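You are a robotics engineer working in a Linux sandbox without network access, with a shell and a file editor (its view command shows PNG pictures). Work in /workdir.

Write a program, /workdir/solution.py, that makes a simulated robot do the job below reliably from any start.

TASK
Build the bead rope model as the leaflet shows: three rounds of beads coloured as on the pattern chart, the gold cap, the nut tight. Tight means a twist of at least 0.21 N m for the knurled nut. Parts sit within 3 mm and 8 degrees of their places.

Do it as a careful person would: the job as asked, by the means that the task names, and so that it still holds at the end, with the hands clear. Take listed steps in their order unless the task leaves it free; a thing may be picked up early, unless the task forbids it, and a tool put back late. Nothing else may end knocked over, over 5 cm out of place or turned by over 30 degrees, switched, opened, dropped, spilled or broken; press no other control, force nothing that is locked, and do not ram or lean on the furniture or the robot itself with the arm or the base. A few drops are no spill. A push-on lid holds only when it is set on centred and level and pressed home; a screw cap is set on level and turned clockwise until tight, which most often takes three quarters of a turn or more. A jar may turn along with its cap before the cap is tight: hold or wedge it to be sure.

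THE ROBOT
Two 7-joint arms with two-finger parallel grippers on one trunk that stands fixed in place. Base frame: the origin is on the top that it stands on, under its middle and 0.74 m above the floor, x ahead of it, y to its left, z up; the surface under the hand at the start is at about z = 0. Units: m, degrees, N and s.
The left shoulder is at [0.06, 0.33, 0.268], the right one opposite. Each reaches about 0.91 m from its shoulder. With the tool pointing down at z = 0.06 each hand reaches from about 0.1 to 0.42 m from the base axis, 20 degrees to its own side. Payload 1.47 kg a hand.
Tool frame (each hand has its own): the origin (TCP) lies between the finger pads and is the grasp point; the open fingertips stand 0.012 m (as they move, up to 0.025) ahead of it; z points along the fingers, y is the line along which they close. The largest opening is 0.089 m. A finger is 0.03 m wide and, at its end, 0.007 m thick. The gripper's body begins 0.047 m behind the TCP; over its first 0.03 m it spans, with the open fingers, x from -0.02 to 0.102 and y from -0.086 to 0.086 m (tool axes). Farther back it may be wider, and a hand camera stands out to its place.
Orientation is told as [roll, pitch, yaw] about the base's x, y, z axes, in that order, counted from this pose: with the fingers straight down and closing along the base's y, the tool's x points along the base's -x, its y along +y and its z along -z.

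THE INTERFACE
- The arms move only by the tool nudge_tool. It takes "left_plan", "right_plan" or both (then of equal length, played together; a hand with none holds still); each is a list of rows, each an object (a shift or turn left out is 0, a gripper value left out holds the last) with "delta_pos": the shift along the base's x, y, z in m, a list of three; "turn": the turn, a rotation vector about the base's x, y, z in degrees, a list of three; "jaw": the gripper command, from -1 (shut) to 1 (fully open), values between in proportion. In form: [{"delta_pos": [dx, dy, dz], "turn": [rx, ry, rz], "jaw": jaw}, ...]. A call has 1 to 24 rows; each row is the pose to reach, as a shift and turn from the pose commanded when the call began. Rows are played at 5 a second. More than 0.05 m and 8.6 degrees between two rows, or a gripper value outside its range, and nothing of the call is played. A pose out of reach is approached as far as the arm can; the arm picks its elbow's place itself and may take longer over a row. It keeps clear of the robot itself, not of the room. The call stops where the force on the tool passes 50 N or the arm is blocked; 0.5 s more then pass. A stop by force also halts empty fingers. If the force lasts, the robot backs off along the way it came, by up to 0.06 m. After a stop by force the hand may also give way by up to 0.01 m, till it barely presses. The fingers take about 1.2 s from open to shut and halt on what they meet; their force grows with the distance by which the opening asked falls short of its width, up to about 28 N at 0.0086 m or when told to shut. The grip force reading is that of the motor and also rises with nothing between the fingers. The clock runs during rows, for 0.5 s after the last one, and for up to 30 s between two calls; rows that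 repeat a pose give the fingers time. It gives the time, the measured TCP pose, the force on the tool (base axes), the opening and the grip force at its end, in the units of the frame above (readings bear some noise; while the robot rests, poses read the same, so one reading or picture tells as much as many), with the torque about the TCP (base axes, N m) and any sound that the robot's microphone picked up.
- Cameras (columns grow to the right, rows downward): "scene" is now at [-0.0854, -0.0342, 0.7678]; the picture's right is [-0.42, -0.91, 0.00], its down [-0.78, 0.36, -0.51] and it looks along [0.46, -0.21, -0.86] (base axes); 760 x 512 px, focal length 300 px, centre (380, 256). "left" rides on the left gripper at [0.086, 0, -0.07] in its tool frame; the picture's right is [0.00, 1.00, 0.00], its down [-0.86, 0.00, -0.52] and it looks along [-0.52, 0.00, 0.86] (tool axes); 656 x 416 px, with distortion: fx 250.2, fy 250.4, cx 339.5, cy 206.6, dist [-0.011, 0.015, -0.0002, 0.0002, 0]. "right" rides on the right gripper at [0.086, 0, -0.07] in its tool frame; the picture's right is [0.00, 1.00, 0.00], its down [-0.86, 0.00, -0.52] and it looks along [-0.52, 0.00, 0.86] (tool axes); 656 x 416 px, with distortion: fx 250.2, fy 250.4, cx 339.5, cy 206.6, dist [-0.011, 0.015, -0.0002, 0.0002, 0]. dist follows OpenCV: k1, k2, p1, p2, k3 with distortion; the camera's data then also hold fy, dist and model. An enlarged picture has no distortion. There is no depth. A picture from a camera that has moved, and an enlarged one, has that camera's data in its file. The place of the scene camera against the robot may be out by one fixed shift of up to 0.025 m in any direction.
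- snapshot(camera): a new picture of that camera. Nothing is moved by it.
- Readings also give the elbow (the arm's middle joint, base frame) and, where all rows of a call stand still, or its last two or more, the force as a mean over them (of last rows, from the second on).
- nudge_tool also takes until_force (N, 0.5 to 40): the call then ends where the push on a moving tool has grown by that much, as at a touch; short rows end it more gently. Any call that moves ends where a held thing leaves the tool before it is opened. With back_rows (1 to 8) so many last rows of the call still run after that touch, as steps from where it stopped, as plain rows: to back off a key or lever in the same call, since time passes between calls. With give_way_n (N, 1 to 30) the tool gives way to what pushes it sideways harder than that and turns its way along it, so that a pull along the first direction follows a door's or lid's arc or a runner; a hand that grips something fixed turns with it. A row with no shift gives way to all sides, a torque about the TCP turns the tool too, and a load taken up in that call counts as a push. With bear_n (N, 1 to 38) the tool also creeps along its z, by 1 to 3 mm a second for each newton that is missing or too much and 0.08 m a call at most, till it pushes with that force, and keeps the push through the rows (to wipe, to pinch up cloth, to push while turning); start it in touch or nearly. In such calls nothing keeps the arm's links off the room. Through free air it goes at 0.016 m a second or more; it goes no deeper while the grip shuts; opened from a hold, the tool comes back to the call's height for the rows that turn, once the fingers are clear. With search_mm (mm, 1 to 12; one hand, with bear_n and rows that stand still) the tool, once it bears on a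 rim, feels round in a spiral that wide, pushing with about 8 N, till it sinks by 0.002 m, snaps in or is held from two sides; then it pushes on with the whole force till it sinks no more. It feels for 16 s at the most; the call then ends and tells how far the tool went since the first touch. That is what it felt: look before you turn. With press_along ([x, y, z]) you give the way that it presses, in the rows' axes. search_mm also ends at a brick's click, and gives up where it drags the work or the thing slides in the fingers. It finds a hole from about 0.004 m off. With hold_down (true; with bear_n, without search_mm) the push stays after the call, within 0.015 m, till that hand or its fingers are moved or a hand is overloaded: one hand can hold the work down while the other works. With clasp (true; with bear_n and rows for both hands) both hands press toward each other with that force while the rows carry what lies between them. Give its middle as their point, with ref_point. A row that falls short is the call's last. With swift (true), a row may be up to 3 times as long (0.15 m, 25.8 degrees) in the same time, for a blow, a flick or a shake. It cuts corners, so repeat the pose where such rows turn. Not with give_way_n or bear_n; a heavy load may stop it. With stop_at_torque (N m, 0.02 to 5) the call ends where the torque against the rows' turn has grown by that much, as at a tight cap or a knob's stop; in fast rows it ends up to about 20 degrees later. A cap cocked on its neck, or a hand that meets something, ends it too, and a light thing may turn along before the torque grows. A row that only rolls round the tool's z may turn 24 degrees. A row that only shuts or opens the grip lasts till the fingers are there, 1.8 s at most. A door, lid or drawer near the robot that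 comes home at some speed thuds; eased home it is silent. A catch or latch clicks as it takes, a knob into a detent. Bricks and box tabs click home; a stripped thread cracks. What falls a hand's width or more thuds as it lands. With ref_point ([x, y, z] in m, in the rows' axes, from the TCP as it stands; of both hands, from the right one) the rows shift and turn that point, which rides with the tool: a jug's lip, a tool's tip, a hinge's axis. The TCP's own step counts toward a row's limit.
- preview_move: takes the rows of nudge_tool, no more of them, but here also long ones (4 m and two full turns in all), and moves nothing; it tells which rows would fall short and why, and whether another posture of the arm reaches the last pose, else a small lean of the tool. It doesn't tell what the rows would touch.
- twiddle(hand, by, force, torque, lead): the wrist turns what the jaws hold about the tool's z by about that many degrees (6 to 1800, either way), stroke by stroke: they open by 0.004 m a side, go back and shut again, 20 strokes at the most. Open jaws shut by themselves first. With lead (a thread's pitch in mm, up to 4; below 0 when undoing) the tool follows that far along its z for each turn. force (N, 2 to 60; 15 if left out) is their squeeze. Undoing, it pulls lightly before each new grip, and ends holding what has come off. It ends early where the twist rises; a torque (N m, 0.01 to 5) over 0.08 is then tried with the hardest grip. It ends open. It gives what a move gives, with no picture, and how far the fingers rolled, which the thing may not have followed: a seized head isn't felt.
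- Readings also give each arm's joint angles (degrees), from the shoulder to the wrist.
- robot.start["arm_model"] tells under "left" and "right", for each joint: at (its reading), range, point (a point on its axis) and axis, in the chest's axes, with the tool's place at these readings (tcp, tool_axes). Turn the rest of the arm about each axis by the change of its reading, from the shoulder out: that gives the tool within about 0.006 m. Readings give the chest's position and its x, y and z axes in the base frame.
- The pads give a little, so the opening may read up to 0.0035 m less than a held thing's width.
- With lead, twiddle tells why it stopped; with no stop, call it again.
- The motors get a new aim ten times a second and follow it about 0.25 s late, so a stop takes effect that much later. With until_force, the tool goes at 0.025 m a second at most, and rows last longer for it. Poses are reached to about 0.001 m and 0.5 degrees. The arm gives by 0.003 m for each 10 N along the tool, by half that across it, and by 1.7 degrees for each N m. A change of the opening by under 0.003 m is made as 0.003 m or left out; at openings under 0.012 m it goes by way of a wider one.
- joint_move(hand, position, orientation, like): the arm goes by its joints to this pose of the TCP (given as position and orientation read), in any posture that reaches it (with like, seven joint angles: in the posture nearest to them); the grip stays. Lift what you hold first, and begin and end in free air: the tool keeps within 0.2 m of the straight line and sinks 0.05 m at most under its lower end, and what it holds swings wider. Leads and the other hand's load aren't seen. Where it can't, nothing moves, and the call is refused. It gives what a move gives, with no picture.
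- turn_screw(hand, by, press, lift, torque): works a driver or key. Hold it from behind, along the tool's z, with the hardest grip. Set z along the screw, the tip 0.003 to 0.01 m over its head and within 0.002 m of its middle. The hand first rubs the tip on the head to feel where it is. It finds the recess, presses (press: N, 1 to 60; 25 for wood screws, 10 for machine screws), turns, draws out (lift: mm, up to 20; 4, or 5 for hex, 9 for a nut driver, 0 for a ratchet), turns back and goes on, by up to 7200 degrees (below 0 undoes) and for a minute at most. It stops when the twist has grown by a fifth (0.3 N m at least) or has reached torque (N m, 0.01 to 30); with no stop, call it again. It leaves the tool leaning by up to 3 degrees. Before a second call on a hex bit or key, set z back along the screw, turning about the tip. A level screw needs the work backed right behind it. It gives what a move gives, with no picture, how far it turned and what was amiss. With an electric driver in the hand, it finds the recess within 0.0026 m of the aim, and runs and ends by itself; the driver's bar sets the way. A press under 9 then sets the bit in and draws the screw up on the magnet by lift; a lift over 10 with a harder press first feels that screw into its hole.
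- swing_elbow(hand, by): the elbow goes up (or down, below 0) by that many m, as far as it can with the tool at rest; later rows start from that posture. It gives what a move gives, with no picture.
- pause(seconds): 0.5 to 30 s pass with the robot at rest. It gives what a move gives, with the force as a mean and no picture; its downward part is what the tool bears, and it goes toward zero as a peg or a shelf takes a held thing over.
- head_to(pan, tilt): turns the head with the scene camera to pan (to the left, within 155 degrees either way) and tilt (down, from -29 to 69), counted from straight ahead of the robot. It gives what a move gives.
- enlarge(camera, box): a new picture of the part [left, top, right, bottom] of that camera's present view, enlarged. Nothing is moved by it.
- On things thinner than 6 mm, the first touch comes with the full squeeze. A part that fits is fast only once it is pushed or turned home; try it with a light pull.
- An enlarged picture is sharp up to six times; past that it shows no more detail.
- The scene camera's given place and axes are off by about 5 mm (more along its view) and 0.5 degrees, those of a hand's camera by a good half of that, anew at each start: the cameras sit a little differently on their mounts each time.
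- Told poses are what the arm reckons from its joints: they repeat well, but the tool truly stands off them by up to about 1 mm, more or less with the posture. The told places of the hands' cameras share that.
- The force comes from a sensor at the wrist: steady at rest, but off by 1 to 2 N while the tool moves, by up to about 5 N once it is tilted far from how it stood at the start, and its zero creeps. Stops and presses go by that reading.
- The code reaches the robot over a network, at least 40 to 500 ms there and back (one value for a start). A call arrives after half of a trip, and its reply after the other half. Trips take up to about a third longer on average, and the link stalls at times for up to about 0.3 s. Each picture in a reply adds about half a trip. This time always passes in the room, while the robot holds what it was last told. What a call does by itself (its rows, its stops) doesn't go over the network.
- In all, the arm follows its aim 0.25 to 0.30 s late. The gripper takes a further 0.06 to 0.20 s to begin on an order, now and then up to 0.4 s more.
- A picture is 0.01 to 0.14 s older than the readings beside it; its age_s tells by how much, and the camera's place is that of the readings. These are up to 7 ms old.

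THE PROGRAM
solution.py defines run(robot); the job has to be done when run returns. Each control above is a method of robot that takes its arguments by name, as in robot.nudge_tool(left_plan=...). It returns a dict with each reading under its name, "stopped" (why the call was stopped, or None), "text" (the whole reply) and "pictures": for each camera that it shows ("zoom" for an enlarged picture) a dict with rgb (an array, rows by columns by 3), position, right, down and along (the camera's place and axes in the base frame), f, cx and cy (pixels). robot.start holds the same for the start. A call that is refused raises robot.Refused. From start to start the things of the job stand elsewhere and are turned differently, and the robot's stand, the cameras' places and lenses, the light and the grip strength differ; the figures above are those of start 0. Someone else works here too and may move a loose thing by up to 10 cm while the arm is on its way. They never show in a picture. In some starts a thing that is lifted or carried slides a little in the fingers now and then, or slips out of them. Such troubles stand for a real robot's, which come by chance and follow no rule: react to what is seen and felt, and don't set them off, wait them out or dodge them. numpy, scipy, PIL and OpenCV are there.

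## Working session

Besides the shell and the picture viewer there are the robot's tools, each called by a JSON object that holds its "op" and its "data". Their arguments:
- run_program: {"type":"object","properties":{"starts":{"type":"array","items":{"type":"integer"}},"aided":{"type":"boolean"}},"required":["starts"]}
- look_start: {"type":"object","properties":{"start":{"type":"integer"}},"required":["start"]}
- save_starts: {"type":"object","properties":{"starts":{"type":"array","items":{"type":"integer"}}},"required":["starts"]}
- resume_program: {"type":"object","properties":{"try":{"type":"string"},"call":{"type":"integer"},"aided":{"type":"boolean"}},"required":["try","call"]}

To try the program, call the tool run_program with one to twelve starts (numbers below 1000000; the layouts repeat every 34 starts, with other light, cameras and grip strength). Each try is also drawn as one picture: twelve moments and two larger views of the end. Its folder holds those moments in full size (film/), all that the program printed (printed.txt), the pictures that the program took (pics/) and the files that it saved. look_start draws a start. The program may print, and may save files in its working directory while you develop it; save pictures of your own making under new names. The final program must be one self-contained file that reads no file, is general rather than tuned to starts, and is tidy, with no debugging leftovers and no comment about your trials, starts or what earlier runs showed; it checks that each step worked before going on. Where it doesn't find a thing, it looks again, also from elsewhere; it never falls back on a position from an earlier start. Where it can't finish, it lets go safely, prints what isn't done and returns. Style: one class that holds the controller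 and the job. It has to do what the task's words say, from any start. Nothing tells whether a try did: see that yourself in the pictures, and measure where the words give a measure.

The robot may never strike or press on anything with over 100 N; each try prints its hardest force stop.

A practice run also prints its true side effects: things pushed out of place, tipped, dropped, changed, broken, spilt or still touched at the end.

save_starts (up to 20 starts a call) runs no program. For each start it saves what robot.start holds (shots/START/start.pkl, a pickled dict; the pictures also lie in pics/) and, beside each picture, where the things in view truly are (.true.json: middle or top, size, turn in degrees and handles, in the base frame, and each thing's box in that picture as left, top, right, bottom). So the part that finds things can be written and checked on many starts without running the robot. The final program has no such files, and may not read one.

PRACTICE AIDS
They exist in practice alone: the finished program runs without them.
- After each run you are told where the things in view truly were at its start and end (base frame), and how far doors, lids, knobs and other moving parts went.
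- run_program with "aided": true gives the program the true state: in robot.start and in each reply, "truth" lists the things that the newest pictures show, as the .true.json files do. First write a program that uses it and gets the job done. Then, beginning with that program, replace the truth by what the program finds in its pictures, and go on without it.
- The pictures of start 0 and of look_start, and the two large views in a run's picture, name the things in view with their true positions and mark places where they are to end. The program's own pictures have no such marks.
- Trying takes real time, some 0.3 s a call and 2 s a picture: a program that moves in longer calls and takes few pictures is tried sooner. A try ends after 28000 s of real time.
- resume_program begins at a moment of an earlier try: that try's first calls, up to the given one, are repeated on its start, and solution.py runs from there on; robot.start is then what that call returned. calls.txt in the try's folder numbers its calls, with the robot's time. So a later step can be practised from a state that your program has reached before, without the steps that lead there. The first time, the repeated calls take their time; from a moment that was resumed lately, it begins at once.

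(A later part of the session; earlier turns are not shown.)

{"op": "run_program", "data": {"starts": [102,104,106,108,110,112,114,116,118,120], "aided": true}}

```text
start 102: the program ran to its end; ended at 1159 s after 842 calls; force stops 0; side effects: none; picture: runs/033_start102/film.png
truly, at the start (base frame, m): pin stand middle [0.485, -0.253, 0.068], turned 133.0 degrees; pink model bead middle [0.567, -0.359, 0.011], turned 110.0 degrees; yellow model bead middle [0.594, -0.566, 0.011], turned -127.0 degrees; teal model bead middle [0.651, -0.453, 0.011], turned 54.0 degrees; pink model bead middle [0.403, -0.163, 0.011], turned 133.0 degrees; yellow model bead middle [0.206, -0.226, 0.011], turned 107.0 degrees; teal model bead middle [0.816, -0.461, 0.011], turned -133.0 degrees; teal model bead middle [0.592, -0.204, 0.011], turned -47.0 degrees; pink model bead middle [0.538, -0.506, 0.011], turned 1.0 degrees; yellow model bead middle [0.155, -0.257, 0.011], turned -147.0 degrees; teal model bead middle [0.363, -0.439, 0.011], turned -64.0 degrees; pink model bead middle [0.27, -0.355, 0.011], turned -63.0 degrees; yellow model bead middle [0.386, -0.548, 0.011], turned 101.0 degrees; yellow model bead middle [0.7, -0.295, 0.011], turned 128.0 degrees; teal model bead middle [0.287, -0.248, 0.011], turned 174.0 degrees; pink model bead middle [0.65, -0.386, 0.011], turned -137.0 degrees
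truly, at the end (base frame, m): pin stand middle [0.485, -0.253, 0.068], turned 133.0 degrees; pink model bead middle [0.507, -0.276, 0.037], turned 139.0 degrees; yellow model bead middle [0.517, -0.245, 0.037], turned -81.0 degrees; teal model bead middle [0.453, -0.259, 0.081], turned 75.0 degrees; pink model bead middle [0.463, -0.229, 0.037], turned 127.0 degrees; yellow model bead middle [0.508, -0.276, 0.081], turned -159.0 degrees; teal model bead middle [0.518, -0.245, 0.081], turned -139.0 degrees; teal model bead middle [0.475, -0.283, 0.037], turned -38.0 degrees; pink model bead middle [0.494, -0.221, 0.081], turned 54.0 degrees; yellow model bead middle [0.462, -0.229, 0.081], turned -165.0 degrees; teal model bead middle [0.463, -0.228, 0.059], turned -24.0 degrees; pink model bead middle [0.517, -0.245, 0.059], turned -36.0 degrees; yellow model bead middle [0.452, -0.26, 0.037], turned 149.0 degrees; yellow model bead middle [0.475, -0.284, 0.059], turned 140.0 degrees; teal model bead middle [0.507, -0.276, 0.059], turned 177.0 degrees; pink model bead middle [0.453, -0.26, 0.059], turned -135.0 degrees
The bead rope model is built and its nut is tight.
1158.7 END 931 s real, calls 842 [3, 3, 3, 3, 3, 3] True True True [14.0, 27.0, 37.0, 43.0]

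start 104: the program ran to its end; ended at 1043 s after 775 calls; force stops 0; side effects: none; picture: runs/033_start104/film.png
truly, at the start (base frame, m): pin stand middle [0.474, -0.219, 0.068], turned -45.0 degrees; pink model bead middle [0.488, -0.517, 0.011], turned -121.0 degrees; yellow model bead middle [0.388, -0.323, 0.011], turned -57.0 degrees; teal model bead middle [0.419, -0.438, 0.011], turned -37.0 degrees; pink model bead middle [0.393, -0.015, 0.011], turned -81.0 degrees; yellow model bead middle [0.281, -0.3, 0.011], turned 170.0 degrees; teal model bead middle [0.544, -0.319, 0.011], turned -128.0 degrees; teal model bead middle [0.546, -0.531, 0.011], turned 61.0 degrees; pink model bead middle [0.594, -0.176, 0.011], turned -72.0 degrees; yellow model bead middle [0.203, -0.046, 0.011], turned 107.0 degrees; teal model bead middle [0.312, -0.158, 0.011], turned 137.0 degrees; pink model bead middle [0.434, -0.061, 0.011], turned 76.0 degrees; yellow model bead middle [0.584, -0.352, 0.011], turned 162.0 degrees; yellow model bead middle [0.633, -0.28, 0.011], turned 97.0 degrees; teal model bead middle [0.566, -0.266, 0.011], turned 140.0 degrees; pink model bead middle [0.552, -0.444, 0.011], turned -151.0 degrees
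truly, at the end (base frame, m): pin stand middle [0.474, -0.219, 0.068], turned -45.0 degrees; pink model bead middle [0.482, -0.188, 0.081], turned -64.0 degrees; yellow model bead middle [0.483, -0.187, 0.059], turned -23.0 degrees; teal model bead middle [0.451, -0.196, 0.059], turned 8.0 degrees; pink model bead middle [0.45, -0.196, 0.037], turned -110.0 degrees; yellow model bead middle [0.466, -0.251, 0.059], turned -178.0 degrees; teal model bead middle [0.466, -0.251, 0.037], turned -82.0 degrees; teal model bead middle [0.506, -0.211, 0.081], turned 74.0 degrees; pink model bead middle [0.443, -0.228, 0.059], turned -87.0 degrees; yellow model bead middle [0.451, -0.196, 0.081], turned 64.0 degrees; teal model bead middle [0.482, -0.187, 0.037], turned 134.0 degrees; pink model bead middle [0.496, -0.242, 0.037], turned 56.0 degrees; yellow model bead middle [0.506, -0.211, 0.037], turned -158.0 degrees; yellow model bead middle [0.443, -0.228, 0.037], turned 116.0 degrees; teal model bead middle [0.497, -0.243, 0.059], turned 160.0 degrees; pink model bead middle [0.506, -0.211, 0.059], turned -106.0 degrees
The bead rope model is built and its nut is tight.
1043.5 END 791 s real, calls 775 [3, 3, 3, 3, 3, 3] True True True [15.0, 22.0, 22.0, 38.0, 49.0, 14.0, 25.0, 34.0]

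start 106: the program ran to its end; ended at 1466 s after 814 calls; force stops 0; side effects: none; picture: runs/033_start106/film.png
truly, at the start (base frame, m): pin stand middle [0.476, -0.298, 0.068], turned -140.0 degrees; pink model bead middle [0.593, -0.512, 0.011], turned 163.0 degrees; yellow model bead middle [0.392, -0.378, 0.011], turned -152.0 degrees; teal model bead middle [0.652, -0.396, 0.011], turned 48.0 degrees; pink model bead middle [0.025, -0.195, 0.011], turned 1.0 degrees; yellow model bead middle [0.314, -0.405, 0.011], turned -88.0 degrees; teal model bead middle [0.316, -0.482, 0.011], turned 66.0 degrees; teal model bead middle [0.503, -0.636, 0.011], turned -103.0 degrees; pink model bead middle [0.297, -0.295, 0.011], turned -135.0 degrees; yellow model bead middle [0.215, 0.075, 0.011], turned -161.0 degrees; teal model bead middle [0.24, 0.021, 0.011], turned 74.0 degrees; pink model bead middle [0.079, 0.05, 0.011], turned 56.0 degrees; yellow model bead middle [0.553, -0.578, 0.011], turned 91.0 degrees; yellow model bead middle [0.616, -0.314, 0.011], turned -103.0 degrees; teal model bead middle [0.519, -0.463, 0.011], turned -160.0 degrees; pink model bead middle [0.595, -0.23, 0.011], turned -178.0 degrees
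truly, at the end (base frame, m): pin stand middle [0.476, -0.298, 0.068], turned -140.0 degrees; pink model bead middle [0.501, -0.278, 0.059], turned -150.0 degrees; yellow model bead middle [0.451, -0.319, 0.037], turned -108.0 degrees; teal model bead middle [0.481, -0.33, 0.037], turned 76.0 degrees; pink model bead middle [0.481, -0.33, 0.081], turned -59.0 degrees; yellow model bead middle [0.47, -0.266, 0.059], turned -47.0 degrees; teal model bead middle [0.506, -0.309, 0.059], turned 117.0 degrees; teal model bead middle [0.451, -0.319, 0.081], turned -47.0 degrees; pink model bead middle [0.45, -0.319, 0.059], turned -118.0 degrees; yellow model bead middle [0.445, -0.287, 0.081], turned 143.0 degrees; teal model bead middle [0.501, -0.276, 0.081], turned 19.0 degrees; pink model bead middle [0.469, -0.266, 0.081], turned -81.0 degrees; yellow model bead middle [0.506, -0.31, 0.081], turned -177.0 degrees; yellow model bead middle [0.501, -0.278, 0.037], turned -77.0 degrees; teal model bead middle [0.471, -0.265, 0.037], turned -120.0 degrees; pink model bead middle [0.506, -0.309, 0.037], turned 178.0 degrees
The bead rope model is built and its nut is tight.
1465.4 END 891 s real, calls 814 [3, 3, 3, 3, 3, 3] True True True [18.0, 24.0, 41.0, 50.0, 53.0]

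start 108: the program ran to its end; ended at 1400 s after 817 calls; force stops 0; side effects: none; picture: runs/033_start108/film.png
truly, at the start (base frame, m): pin stand middle [0.457, -0.196, 0.068], turned 137.0 degrees; pink model bead middle [0.382, -0.462, 0.011], turned 142.0 degrees; yellow model bead middle [0.563, -0.28, 0.011], turned 28.0 degrees; teal model bead middle [0.52, -0.342, 0.011], turned -92.0 degrees; pink model bead middle [0.243, -0.051, 0.011], turned 49.0 degrees; yellow model bead middle [0.291, -0.102, 0.011], turned -86.0 degrees; teal model bead middle [0.733, -0.421, 0.011], turned 26.0 degrees; teal model bead middle [0.596, -0.449, 0.011], turned -137.0 degrees; pink model bead middle [0.638, -0.331, 0.011], turned 161.0 degrees; yellow model bead middle [0.325, -0.175, 0.011], turned -134.0 degrees; teal model bead middle [0.256, -0.145, 0.011], turned -122.0 degrees; pink model bead middle [0.105, -0.11, 0.011], turned -119.0 degrees; yellow model bead middle [0.422, -0.344, 0.011], turned 107.0 degrees; yellow model bead middle [0.516, -0.454, 0.011], turned -117.0 degrees; teal model bead middle [0.602, -0.241, 0.011], turned 166.0 degrees; pink model bead middle [0.691, -0.47, 0.011], turned 52.0 degrees
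truly, at the end (base frame, m): pin stand middle [0.48, -0.102, 0.068], turned 136.0 degrees; pink model bead middle [0.486, -0.069, 0.081], turned -151.0 degrees; yellow model bead middle [0.488, -0.069, 0.059], turned 58.0 degrees; teal model bead middle [0.472, -0.134, 0.037], turned -30.0 degrees; pink model bead middle [0.504, -0.124, 0.037], turned 27.0 degrees; yellow model bead middle [0.51, -0.092, 0.037], turned -100.0 degrees; teal model bead middle [0.512, -0.092, 0.081], turned 57.0 degrees; teal model bead middle [0.447, -0.111, 0.081], turned -92.0 degrees; pink model bead middle [0.448, -0.112, 0.059], turned -147.0 degrees; yellow model bead middle [0.448, -0.112, 0.037], turned -132.0 degrees; teal model bead middle [0.503, -0.124, 0.059], turned -107.0 degrees; pink model bead middle [0.511, -0.092, 0.059], turned -134.0 degrees; yellow model bead middle [0.472, -0.133, 0.059], turned 138.0 degrees; yellow model bead middle [0.503, -0.124, 0.081], turned -70.0 degrees; teal model bead middle [0.488, -0.069, 0.037], turned -142.0 degrees; pink model bead middle [0.472, -0.133, 0.081], turned 91.0 degrees
Trying again: a part slipped out of the fingers
Trying again: a part slipped out of the fingers
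The bead rope model is built and its nut is tight.
1400.2 END 977 s real, calls 817 [3, 3, 3, 3, 3, 3] True True True [14.0, 24.0, 35.0, 43.0, 27.0]

start 110: the program ran to its end; ended at 1196 s after 841 calls; force stops 0; side effects: none; picture: runs/033_start110/film.png
truly, at the start (base frame, m): pin stand middle [0.522, -0.187, 0.068], turned -128.0 degrees; pink model bead middle [0.827, -0.347, 0.011], turned 50.0 degrees; yellow model bead middle [0.605, -0.596, 0.011], turned 117.0 degrees; teal model bead middle [0.712, -0.398, 0.011], turned -97.0 degrees; pink model bead middle [0.25, -0.326, 0.011], turned 47.0 degrees; yellow model bead middle [0.165, -0.02, 0.011], turned 31.0 degrees; teal model bead middle [0.677, -0.321, 0.011], turned 136.0 degrees; teal model bead middle [0.743, -0.348, 0.011], turned 136.0 degrees; pink model bead middle [0.348, -0.387, 0.011], turned -68.0 degrees; yellow model bead middle [0.192, -0.1, 0.011], turned -53.0 degrees; teal model bead middle [0.492, -0.384, 0.011], turned 18.0 degrees; pink model bead middle [0.418, -0.32, 0.011], turned -135.0 degrees; yellow model bead middle [0.678, -0.59, 0.011], turned 108.0 degrees; yellow model bead middle [0.676, -0.448, 0.011], turned 105.0 degrees; teal model bead middle [0.271, -0.17, 0.011], turned -120.0 degrees; pink model bead middle [0.414, -0.006, 0.011], turned 102.0 degrees
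truly, at the end (base frame, m): pin stand middle [0.522, -0.186, 0.068], turned -129.0 degrees; pink model bead middle [0.501, -0.212, 0.081], turned -139.0 degrees; yellow model bead middle [0.502, -0.211, 0.059], turned 174.0 degrees; teal model bead middle [0.554, -0.191, 0.081], turned -77.0 degrees; pink model bead middle [0.543, -0.16, 0.081], turned -78.0 degrees; yellow model bead middle [0.542, -0.161, 0.059], turned -2.0 degrees; teal model bead middle [0.534, -0.216, 0.059], turned 173.0 degrees; teal model bead middle [0.489, -0.181, 0.081], turned -165.0 degrees; pink model bead middle [0.554, -0.191, 0.059], turned -34.0 degrees; yellow model bead middle [0.554, -0.191, 0.037], turned -86.0 degrees; teal model bead middle [0.543, -0.16, 0.037], turned 66.0 degrees; pink model bead middle [0.51, -0.155, 0.037], turned -93.0 degrees; yellow model bead middle [0.509, -0.156, 0.081], turned 126.0 degrees; yellow model bead middle [0.489, -0.182, 0.037], turned 156.0 degrees; teal model bead middle [0.51, -0.155, 0.059], turned -133.0 degrees; pink model bead middle [0.489, -0.182, 0.059], turned 104.0 degrees
The bead rope model is built and its nut is tight.
1195.5 END 926 s real, calls 841 [3, 3, 3, 3, 3, 3] True True True [13.0, 19.0, 33.0, 13.0, 17.0, 38.0, 12.0, 15.0, 10.0, 18.0, 23.0, 13.0, 18.0, 23.0, 13.0, 19.0, 23.0]

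start 112: the program ran to its end; ended at 1278 s after 867 calls; force stops 0; side effects: none; picture: runs/033_start112/film.png
truly, at the start (base frame, m): pin stand middle [0.388, -0.226, 0.068], turned -44.0 degrees; pink model bead middle [0.514, -0.651, 0.011], turned 92.0 degrees; yellow model bead middle [0.552, -0.225, 0.011], turned 70.0 degrees; teal model bead middle [0.772, -0.509, 0.011], turned 159.0 degrees; pink model bead middle [0.307, -0.008, 0.011], turned -21.0 degrees; yellow model bead middle [0.429, -0.077, 0.011], turned 117.0 degrees; teal model bead middle [0.429, -0.439, 0.011], turned -166.0 degrees; teal model bead middle [0.529, -0.477, 0.011], turned -124.0 degrees; pink model bead middle [0.453, -0.36, 0.011], turned 37.0 degrees; teal model bead middle [0.197, -0.059, 0.011], turned 82.0 degrees; pink model bead middle [0.3, -0.37, 0.011], turned -86.0 degrees; yellow model bead middle [0.541, -0.582, 0.011], turned -169.0 degrees; yellow model bead middle [0.287, -0.303, 0.011], turned -17.0 degrees; teal model bead middle [0.234, 0.038, 0.011], turned -85.0 degrees; pink model bead middle [0.373, -0.606, 0.011], turned -85.0 degrees; yellow model bead middle [0.133, -0.239, 0.011], turned 132.0 degrees
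truly, at the end (base frame, m): pin stand middle [0.388, -0.226, 0.068], turned -44.0 degrees; yellow model bead middle [0.42, -0.217, 0.037], turned 120.0 degrees; teal model bead middle [0.357, -0.236, 0.081], turned -3.0 degrees; pink model bead middle [0.364, -0.203, 0.037], turned -32.0 degrees; yellow model bead middle [0.396, -0.195, 0.059], turned 5.0 degrees; teal model bead middle [0.396, -0.194, 0.037], turned -121.0 degrees; teal model bead middle [0.364, -0.204, 0.059], turned -68.0 degrees; pink model bead middle [0.356, -0.235, 0.059], turned 25.0 degrees; yellow model bead middle [0.365, -0.204, 0.081], turned 111.0 degrees; pink model bead middle [0.412, -0.249, 0.037], turned -36.0 degrees; yellow model bead middle [0.381, -0.258, 0.059], turned -106.0 degrees; yellow model bead middle [0.357, -0.235, 0.037], turned -7.0 degrees; teal model bead middle [0.412, -0.249, 0.059], turned -104.0 degrees; pink model bead middle [0.396, -0.195, 0.081], turned 5.0 degrees; yellow model bead middle [0.413, -0.25, 0.081], turned 112.0 degrees; teal model bead middle [0.419, -0.218, 0.081], turned 13.0 degrees
Trying again: a part slipped out of the fingers
The bead rope model is built and its nut is tight.
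1278.2 END 813 s real, calls 867 [3, 3, 3, 3, 3, 3] True True True [18.0, 26.0, 36.0, 54.0]

start 114: the program ran to its end; ended at 1174 s after 823 calls; force stops 0; side effects: none; picture: runs/033_start114/film.png
truly, at the start (base frame, m): pin stand middle [0.474, -0.219, 0.068], turned -45.0 degrees; pink model bead middle [0.414, -0.527, 0.011], turned 165.0 degrees; yellow model bead middle [0.612, -0.48, 0.011], turned 30.0 degrees; teal model bead middle [0.58, -0.388, 0.011], turned 144.0 degrees; pink model bead middle [0.255, -0.07, 0.011], turned -6.0 degrees; yellow model bead middle [0.319, -0.211, 0.011], turned -150.0 degrees; teal model bead middle [0.494, -0.391, 0.011], turned -53.0 degrees; teal model bead middle [0.687, -0.559, 0.011], turned -119.0 degrees; pink model bead middle [0.393, -0.374, 0.011], turned -15.0 degrees; yellow model bead middle [0.216, -0.273, 0.011], turned -30.0 degrees; teal model bead middle [0.167, -0.132, 0.011], turned 157.0 degrees; pink model bead middle [0.433, -0.104, 0.011], turned -156.0 degrees; yellow model bead middle [0.563, -0.292, 0.011], turned -179.0 degrees; yellow model bead middle [0.516, -0.498, 0.011], turned 46.0 degrees; teal model bead middle [0.684, -0.275, 0.011], turned -40.0 degrees; pink model bead middle [0.345, -0.32, 0.011], turned -131.0 degrees
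truly, at the end (base frame, m): pin stand middle [0.474, -0.219, 0.068], turned -45.0 degrees; pink model bead middle [0.483, -0.187, 0.081], turned -137.0 degrees; yellow model bead middle [0.465, -0.251, 0.059], turned 83.0 degrees; teal model bead middle [0.466, -0.25, 0.037], turned -172.0 degrees; pink model bead middle [0.466, -0.25, 0.081], turned 111.0 degrees; yellow model bead middle [0.442, -0.227, 0.037], turned -175.0 degrees; teal model bead middle [0.482, -0.188, 0.037], turned -25.0 degrees; teal model bead middle [0.505, -0.21, 0.081], turned -143.0 degrees; pink model bead middle [0.442, -0.227, 0.059], turned -3.0 degrees; yellow model bead middle [0.451, -0.196, 0.081], turned -29.0 degrees; teal model bead middle [0.442, -0.228, 0.081], turned 109.0 degrees; pink model bead middle [0.497, -0.243, 0.037], turned -155.0 degrees; yellow model bead middle [0.505, -0.21, 0.037], turned -142.0 degrees; yellow model bead middle [0.483, -0.187, 0.059], turned 98.0 degrees; teal model bead middle [0.451, -0.196, 0.059], turned 0.0 degrees; pink model bead middle [0.45, -0.196, 0.037], turned -113.0 degrees
Trying again: a part slipped out of the fingers
The bead rope model is built and its nut is tight.
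1174.0 END 857 s real, calls 823 [3, 3, 3, 3, 3, 3] True True True [14.0, 26.0, 37.0, 39.0]

start 116: the program ran to its end; ended at 1113 s after 782 calls; force stops 0; side effects: none; picture: runs/033_start116/film.png
truly, at the start (base frame, m): pin stand middle [0.479, -0.205, 0.068], turned -35.0 degrees; pink model bead middle [0.404, -0.335, 0.011], turned 32.0 degrees; yellow model bead middle [0.659, -0.607, 0.011], turned -66.0 degrees; teal model bead middle [0.581, -0.38, 0.011], turned 121.0 degrees; pink model bead middle [0.059, -0.112, 0.011], turned 176.0 degrees; yellow model bead middle [0.44, -0.036, 0.011], turned -58.0 degrees; teal model bead middle [0.724, -0.52, 0.011], turned -25.0 degrees; teal model bead middle [0.625, -0.251, 0.011], turned -3.0 degrees; pink model bead middle [0.332, -0.268, 0.011], turned 168.0 degrees; yellow model bead middle [0.139, -0.064, 0.011], turned 170.0 degrees; teal model bead middle [0.17, 0.003, 0.011], turned -162.0 degrees; pink model bead middle [0.239, -0.094, 0.011], turned 21.0 degrees; yellow model bead middle [0.27, -0.152, 0.011], turned 146.0 degrees; yellow model bead middle [0.54, -0.48, 0.011], turned -30.0 degrees; teal model bead middle [0.259, -0.328, 0.011], turned -37.0 degrees; pink model bead middle [0.467, -0.384, 0.011], turned 65.0 degrees
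truly, at the end (base frame, m): pin stand middle [0.479, -0.205, 0.068], turned -35.0 degrees; pink model bead middle [0.452, -0.186, 0.037], turned 87.0 degrees; yellow model bead middle [0.452, -0.187, 0.081], turned -16.0 degrees; teal model bead middle [0.476, -0.238, 0.037], turned 164.0 degrees; yellow model bead middle [0.482, -0.172, 0.059], turned -72.0 degrees; teal model bead middle [0.452, -0.186, 0.059], turned 28.0 degrees; teal model bead middle [0.482, -0.171, 0.037], turned 18.0 degrees; pink model bead middle [0.449, -0.218, 0.059], turned -179.0 degrees; yellow model bead middle [0.506, -0.224, 0.081], turned 120.0 degrees; teal model bead middle [0.507, -0.225, 0.059], turned 176.0 degrees; pink model bead middle [0.481, -0.172, 0.081], turned 9.0 degrees; yellow model bead middle [0.508, -0.191, 0.037], turned 136.0 degrees; yellow model bead middle [0.477, -0.238, 0.059], turned 20.0 degrees; teal model bead middle [0.45, -0.22, 0.081], turned -28.0 degrees; pink model bead middle [0.51, -0.191, 0.059], turned 100.0 degrees; yellow model bead middle [0.45, -0.219, 0.037], turned 31.0 degrees
The bead rope model is built and its nut is tight.
1113.0 END 817 s real, calls 782 [3, 3, 3, 3, 3, 3] True True True [18.0, 26.0, 34.0, 42.0]

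start 118: the program ran to its end; ended at 1211 s after 791 calls; force stops 0; side effects: none; picture: runs/033_start118/film.png
truly, at the start (base frame, m): pin stand middle [0.534, -0.209, 0.068], turned 139.0 degrees; pink model bead middle [0.404, -0.358, 0.011], turned 106.0 degrees; yellow model bead middle [0.647, -0.477, 0.011], turned 130.0 degrees; teal model bead middle [0.598, -0.386, 0.011], turned -131.0 degrees; pink model bead middle [0.395, -0.109, 0.011], turned -126.0 degrees; yellow model bead middle [0.531, -0.407, 0.011], turned -123.0 degrees; teal model bead middle [0.778, -0.465, 0.011], turned -135.0 degrees; teal model bead middle [0.449, -0.064, 0.011], turned -151.0 degrees; pink model bead middle [0.577, -0.486, 0.011], turned -129.0 degrees; yellow model bead middle [0.283, -0.102, 0.011], turned -177.0 degrees; teal model bead middle [0.344, -0.226, 0.011], turned -115.0 degrees; pink model bead middle [0.411, -0.273, 0.011], turned 147.0 degrees; yellow model bead middle [0.339, -0.313, 0.011], turned 108.0 degrees; yellow model bead middle [0.657, -0.363, 0.011], turned 22.0 degrees; teal model bead middle [0.375, -0.057, 0.011], turned -115.0 degrees; pink model bead middle [0.272, -0.377, 0.011], turned 89.0 degrees
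truly, at the end (base frame, m): pin stand middle [0.534, -0.209, 0.068], turned 139.0 degrees; pink model bead middle [0.509, -0.188, 0.037], turned 140.0 degrees; yellow model bead middle [0.559, -0.23, 0.081], turned -110.0 degrees; teal model bead middle [0.54, -0.176, 0.037], turned -89.0 degrees; pink model bead middle [0.565, -0.198, 0.059], turned -87.0 degrees; yellow model bead middle [0.565, -0.198, 0.037], turned -102.0 degrees; teal model bead middle [0.565, -0.199, 0.081], turned 48.0 degrees; teal model bead middle [0.528, -0.241, 0.037], turned -166.0 degrees; pink model bead middle [0.541, -0.177, 0.081], turned -81.0 degrees; teal model bead middle [0.559, -0.23, 0.059], turned -105.0 degrees; pink model bead middle [0.559, -0.23, 0.037], turned 149.0 degrees; yellow model bead middle [0.541, -0.176, 0.059], turned 144.0 degrees; yellow model bead middle [0.503, -0.219, 0.037], turned 43.0 degrees; teal model bead middle [0.51, -0.187, 0.059], turned -124.0 degrees; yellow model bead middle [0.51, -0.187, 0.081], turned 67.0 degrees; teal model bead middle [0.504, -0.219, 0.081], turned -33.0 degrees
The bead rope model is built and its nut is tight.
1210.5 END 899 s real, calls 791 [3, 3, 3, 3, 3, 3] True True True [14.0, 24.0, 31.0, 46.0, 38.0]

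start 120: the program ran to its end; ended at 1188 s after 844 calls; force stops 0; side effects: none; picture: runs/033_start120/film.png
truly, at the start (base frame, m): pin stand middle [0.416, -0.228, 0.068], turned -138.0 degrees; pink model bead middle [0.658, -0.355, 0.011], turned -130.0 degrees; yellow model bead middle [0.615, -0.502, 0.011], turned 144.0 degrees; teal model bead middle [0.48, -0.406, 0.011], turned -33.0 degrees; pink model bead middle [0.269, -0.264, 0.011], turned -91.0 degrees; yellow model bead middle [0.252, 0.01, 0.011], turned -110.0 degrees; teal model bead middle [0.595, -0.606, 0.011], turned 166.0 degrees; teal model bead middle [0.35, -0.381, 0.011], turned -77.0 degrees; pink model bead middle [0.582, -0.333, 0.011], turned 94.0 degrees; yellow model bead middle [0.179, -0.055, 0.011], turned 42.0 degrees; teal model bead middle [0.533, -0.297, 0.011], turned 150.0 degrees; pink model bead middle [0.246, -0.183, 0.011], turned 72.0 degrees; yellow model bead middle [0.2, -0.306, 0.011], turned 48.0 degrees; yellow model bead middle [0.529, -0.181, 0.011], turned -15.0 degrees; teal model bead middle [0.089, -0.118, 0.011], turned 150.0 degrees; pink model bead middle [0.186, -0.114, 0.011], turned -41.0 degrees
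truly, at the end (base frame, m): pin stand middle [0.416, -0.228, 0.068], turned -138.0 degrees; pink model bead middle [0.423, -0.261, 0.081], turned -102.0 degrees; yellow model bead middle [0.423, -0.26, 0.059], turned -162.0 degrees; teal model bead middle [0.423, -0.261, 0.037], turned 6.0 degrees; pink model bead middle [0.448, -0.238, 0.037], turned -74.0 degrees; yellow model bead middle [0.44, -0.206, 0.037], turned -141.0 degrees; teal model bead middle [0.384, -0.217, 0.059], turned -129.0 degrees; teal model bead middle [0.408, -0.195, 0.037], turned -36.0 degrees; pink model bead middle [0.439, -0.207, 0.059], turned 121.0 degrees; yellow model bead middle [0.409, -0.196, 0.059], turned 23.0 degrees; teal model bead middle [0.447, -0.238, 0.059], turned 174.0 degrees; pink model bead middle [0.385, -0.219, 0.037], turned 59.0 degrees; yellow model bead middle [0.384, -0.219, 0.081], turned 51.0 degrees; yellow model bead middle [0.391, -0.25, 0.037], turned -17.0 degrees; teal model bead middle [0.391, -0.251, 0.081], turned -14.0 degrees; pink model bead middle [0.408, -0.197, 0.081], turned -59.0 degrees
The bead rope model is built and its nut is tight.
1187.9 END 888 s real, calls 844 [3, 3, 3, 3, 3, 3] True True True [17.0, 22.0, 34.0, 31.0, 42.0]
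```

```bash
cd /workdir; grep -n -E "turn_nut|grip_nut|twiddle|seen_at.*nut" runs/033_start110/log.txt | cut -c1-260; echo; grep -n -E "turn_nut|grip_nut|twiddle" runs/033_start104/log.txt | cut -c1-260
```

```text
236: 897.6 c707 p137 turn_nut (0.03, [0.2, 0.5, 159.8], 180.0, [-4.9, -3.1, 8.2], 0.03, 534)
238: 901.7 c711 p138 seen_at (True, 'nut', 0.75, [0.2, 0.2, 0.3], [0.6, 0.6])
241: 918.6 c724 p139 grip_nut ([0.1, -0.1, 149.2], [0.2, 0.0, -0.1], [0.01, 0.05, -0.01], [-0.4, -0.8, 0.4], 0.0297, 547)
242: 983.9 REPLY twiddle None None | right_position: [0.5217, -0.1869, 0.145] / right_wrist_force: [0.3, -0.3, -0.1] / right_mean force: [-0.04, -0.14, -0.1] / right_gripper_width: 0.0445 / fingers rolled: 1190.0 / strokes: 7
244: 987.3 c729 p140 seen_at (True, 'nut', 0.76, [-0.8, -0.4, -0.5], [-0.1, 0.8])
247:1006.0 c740 p141 grip_nut ([-0.1, 0.3, 148.7], [0.0, 0.0, 0.1], [0.01, 0.02, -0.01], [0.7, 0.9, 0.0], 0.0297, 754)
248:1067.0 REPLY twiddle the twist at the wrist rose to the torque asked for None | right_position: [0.5219, -0.1862, 0.1462] / right_wrist_force: [0.0, 0.0, 0.1] / right_mean force: [0.03, -0.07, 0.05] / right_gripper_width: 0.0448 / fingers rolled: 856.0 / s
250:1070.4 c745 p142 seen_at (True, 'nut', 0.8, [0.3, 0.4, 0.7], [0.5, -0.5])
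253:1085.9 c758 p143 grip_nut ([-0.6, 0.6, 149.3], [0.0, -0.1, 0.0], [0.04, 0.01, -0.02], [0.5, 0.5, 0.5], 0.0297, 849)
254:1087.6 c759 p143 turn_nut (0.13, [0.6, -0.1, 148.5], 285.1, [-1.9, -1.6, 7.0], 0.0288, 852)
255:1089.4 c760 p143 turn_nut (0.19, [0.3, -0.2, 148.4], 260.3, [-1.9, -1.9, 7.0], 0.0288, 855)
256:1091.0 c761 p143 turn_nut (0.33, [0.1, -0.1, 148.1], 235.7, [-1.1, -1.7, 6.7], 0.0288, 858)
257:1092.7 c762 p143 turn_nut (0.13, [-0.1, 0.1, 146.4], 210.3, [0.2, 0.5, 5.8], 0.0297, 860)
258:1094.5 c763 p143 turn_nut (0.17, [0.7, 0.7, 144.0], 185.1, [-0.9, -0.4, 6.8], 0.0297, 863)
260:1098.8 c767 p144 seen_at (True, 'nut', 0.7, [0.3, 0.2, 0.6], [-0.3, 0.0])
263:1114.8 c779 p145 grip_nut ([0.4, -0.2, 149.3], [-0.1, -0.3, -0.1], [0.07, 0.01, -0.01], [1.1, -1.0, 0.0], 0.0297, 871)
264:1116.7 c780 p145 turn_nut (0.38, [0.7, -1.2, 147.3], 285.9, [-2.8, -4.6, 7.7], 0.0291, 874)
265:1118.3 c781 p145 turn_nut (0.12, [-0.2, -0.1, 145.2], 260.5, [-2.1, -1.3, 6.5], 0.0297, 876)
266:1120.2 c782 p145 turn_nut (0.15, [-0.2, -0.1, 143.3], 235.5, [-0.1, -0.6, 5.8], 0.0297, 879)
268:1124.4 c786 p146 seen_at (True, 'nut', 0.8, [0.4, 0.4, 0.6], [0.2, -0.4])
271:1137.5 c796 p147 grip_nut ([0.3, 0.1, 148.9], [0.0, -0.3, 0.0], [0.06, 0.03, -0.02], [-0.3, -0.2, 0.3], 0.0291, 886)
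272:1139.2 c797 p147 turn_nut (0.1, [1.0, -0.9, 146.7], 285.6, [-0.9, -0.8, 6.4], 0.0291, 888)
273:1140.8 c798 p147 turn_nut (0.18, [0.4, -0.9, 144.5], 260.7, [-1.5, -1.1, 6.0], 0.0297, 891)
274:1142.4 c799 p147 turn_nut (0.23, [-0.1, -1.0, 142.3], 236.1, [-1.6, -0.7, 6.3], 0.0297, 893)
276:1146.6 c803 p148 seen_at (True, 'nut', 0.87, [0.2, 0.5, 0.6], [0.5, -0.2])
279:1159.6 c813 p149 grip_nut ([0.0, 0.2, 149.4], [0.0, -0.1, -0.3], [0.04, 0.03, -0.02], [0.5, 0.4, -0.1], 0.0288, 900)
280:1161.2 c814 p149 turn_nut (0.13, [1.2, -1.5, 147.1], 285.7, [-0.9, -3.0, 5.7], 0.0297, 902)
281:1162.9 c815 p149 turn_nut (0.18, [0.6, -0.9, 144.9], 260.8, [-1.3, -0.9, 5.8], 0.0297, 905)
282:1164.6 c816 p149 turn_nut (0.23, [0.2, -0.1, 142.3], 235.7, [-0.8, -0.4, 6.5], 0.0297, 907)
284:1169.2 c820 p150 seen_at (True, 'nut', 0.8, [0.2, 0.4, 0.5], [0.4, -0.2])
287:1182.2 c830 p151 grip_nut ([0.0, 0.4, 149.1], [0.1, -0.3, 0.1], [0.06, 0.03, -0.02], [1.3, 0.7, -0.1], 0.0291, 915)
288:1183.8 c831 p151 turn_nut (0.13, [0.8, -0.8, 146.8], 285.1, [-2.5, -3.5, 6.4], 0.0297, 917)
289:1185.5 c832 p151 turn_nut (0.19, [0.0, -0.3, 144.9], 260.5, [-1.3, -1.0, 5.9], 0.0297, 920)
290:1187.1 c833 p151 turn_nut (0.23, [0.2, 0.7, 142.2], 235.7, [1.0, 0.8, 6.4], 0.0297, 922)
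292:1191.3 c837 p152 seen_at (True, 'nut', 0.77, [0.3, 0.3, 0.3], [0.2, -0.0])

238: 833.9 c711 p138 turn_nut (0.03, [0.1, 0.3, 159.8], 179.9, [-3.2, 0.0, 8.1], 0.03, 497)
243: 855.0 c728 p140 grip_nut ([-0.3, 0.6, 149.6], [-0.1, -0.2, 0.3], [0.0, -0.02, 0.0], [-0.3, -0.3, 0.4], 0.0288, 511)
244: 921.9 REPLY twiddle None None | right_position: [0.4741, -0.219, 0.1463] / right_wrist_force: [-0.1, -0.4, 0.1] / right_mean force: [-0.15, -0.38, 0.1] / right_gripper_width: 0.044 / fingers rolled: 1180.0 / strokes: 7
249: 943.4 c744 p142 grip_nut ([-0.1, 0.2, 150.2], [0.0, -0.4, 0.1], [0.04, 0.0, 0.0], [0.1, -0.7, 1.2], 0.0296, 665)
250:1006.9 REPLY twiddle the twist at the wrist rose to the torque asked for None | right_position: [0.4743, -0.2188, 0.1485] / right_wrist_force: [-0.1, -0.3, 0.1] / right_mean force: [-0.07, -0.25, 0.14] / right_gripper_width: 0.0444 / fingers rolled: 871.0 
255:1022.8 c759 p144 grip_nut ([-0.0, -0.3, 149.2], [-0.2, -0.4, 0.2], [0.04, -0.03, 0.0], [-2.1, -2.3, 1.5], 0.0296, 767)
256:1024.4 c760 p144 turn_nut (0.15, [-0.0, -0.1, 149.2], 285.4, [-3.6, -1.7, 6.4], 0.0296, 769)
257:1026.0 c761 p144 turn_nut (0.22, [0.2, -0.1, 149.1], 260.6, [-4.0, -1.9, 8.2], 0.0296, 772)
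258:1027.6 c762 p144 turn_nut (0.22, [0.4, 0.8, 148.2], 235.2, [-1.3, -1.0, 6.1], 0.0292, 775)
259:1029.2 c763 p144 turn_nut (0.38, [0.8, 0.5, 147.9], 210.7, [-1.5, -0.5, 7.9], 0.0288, 778)
260:1030.8 c764 p144 turn_nut (0.49, [1.1, -0.1, 147.5], 186.3, [-1.2, -0.3, 7.8], 0.0292, 780)
261:1032.4 c765 p144 turn_nut (0.14, [1.1, -0.5, 146.4], 160.3, [-0.4, 0.8, 5.6], 0.0292, 783)
262:1034.0 c766 p144 turn_nut (0.25, [0.7, -0.9, 144.9], 135.5, [-0.4, -0.5, 7.2], 0.0296, 785)
263:1035.6 c767 p144 turn_nut (0.34, [0.1, -0.7, 143.1], 110.8, [-0.7, -0.4, 7.7], 0.0296, 787)
```

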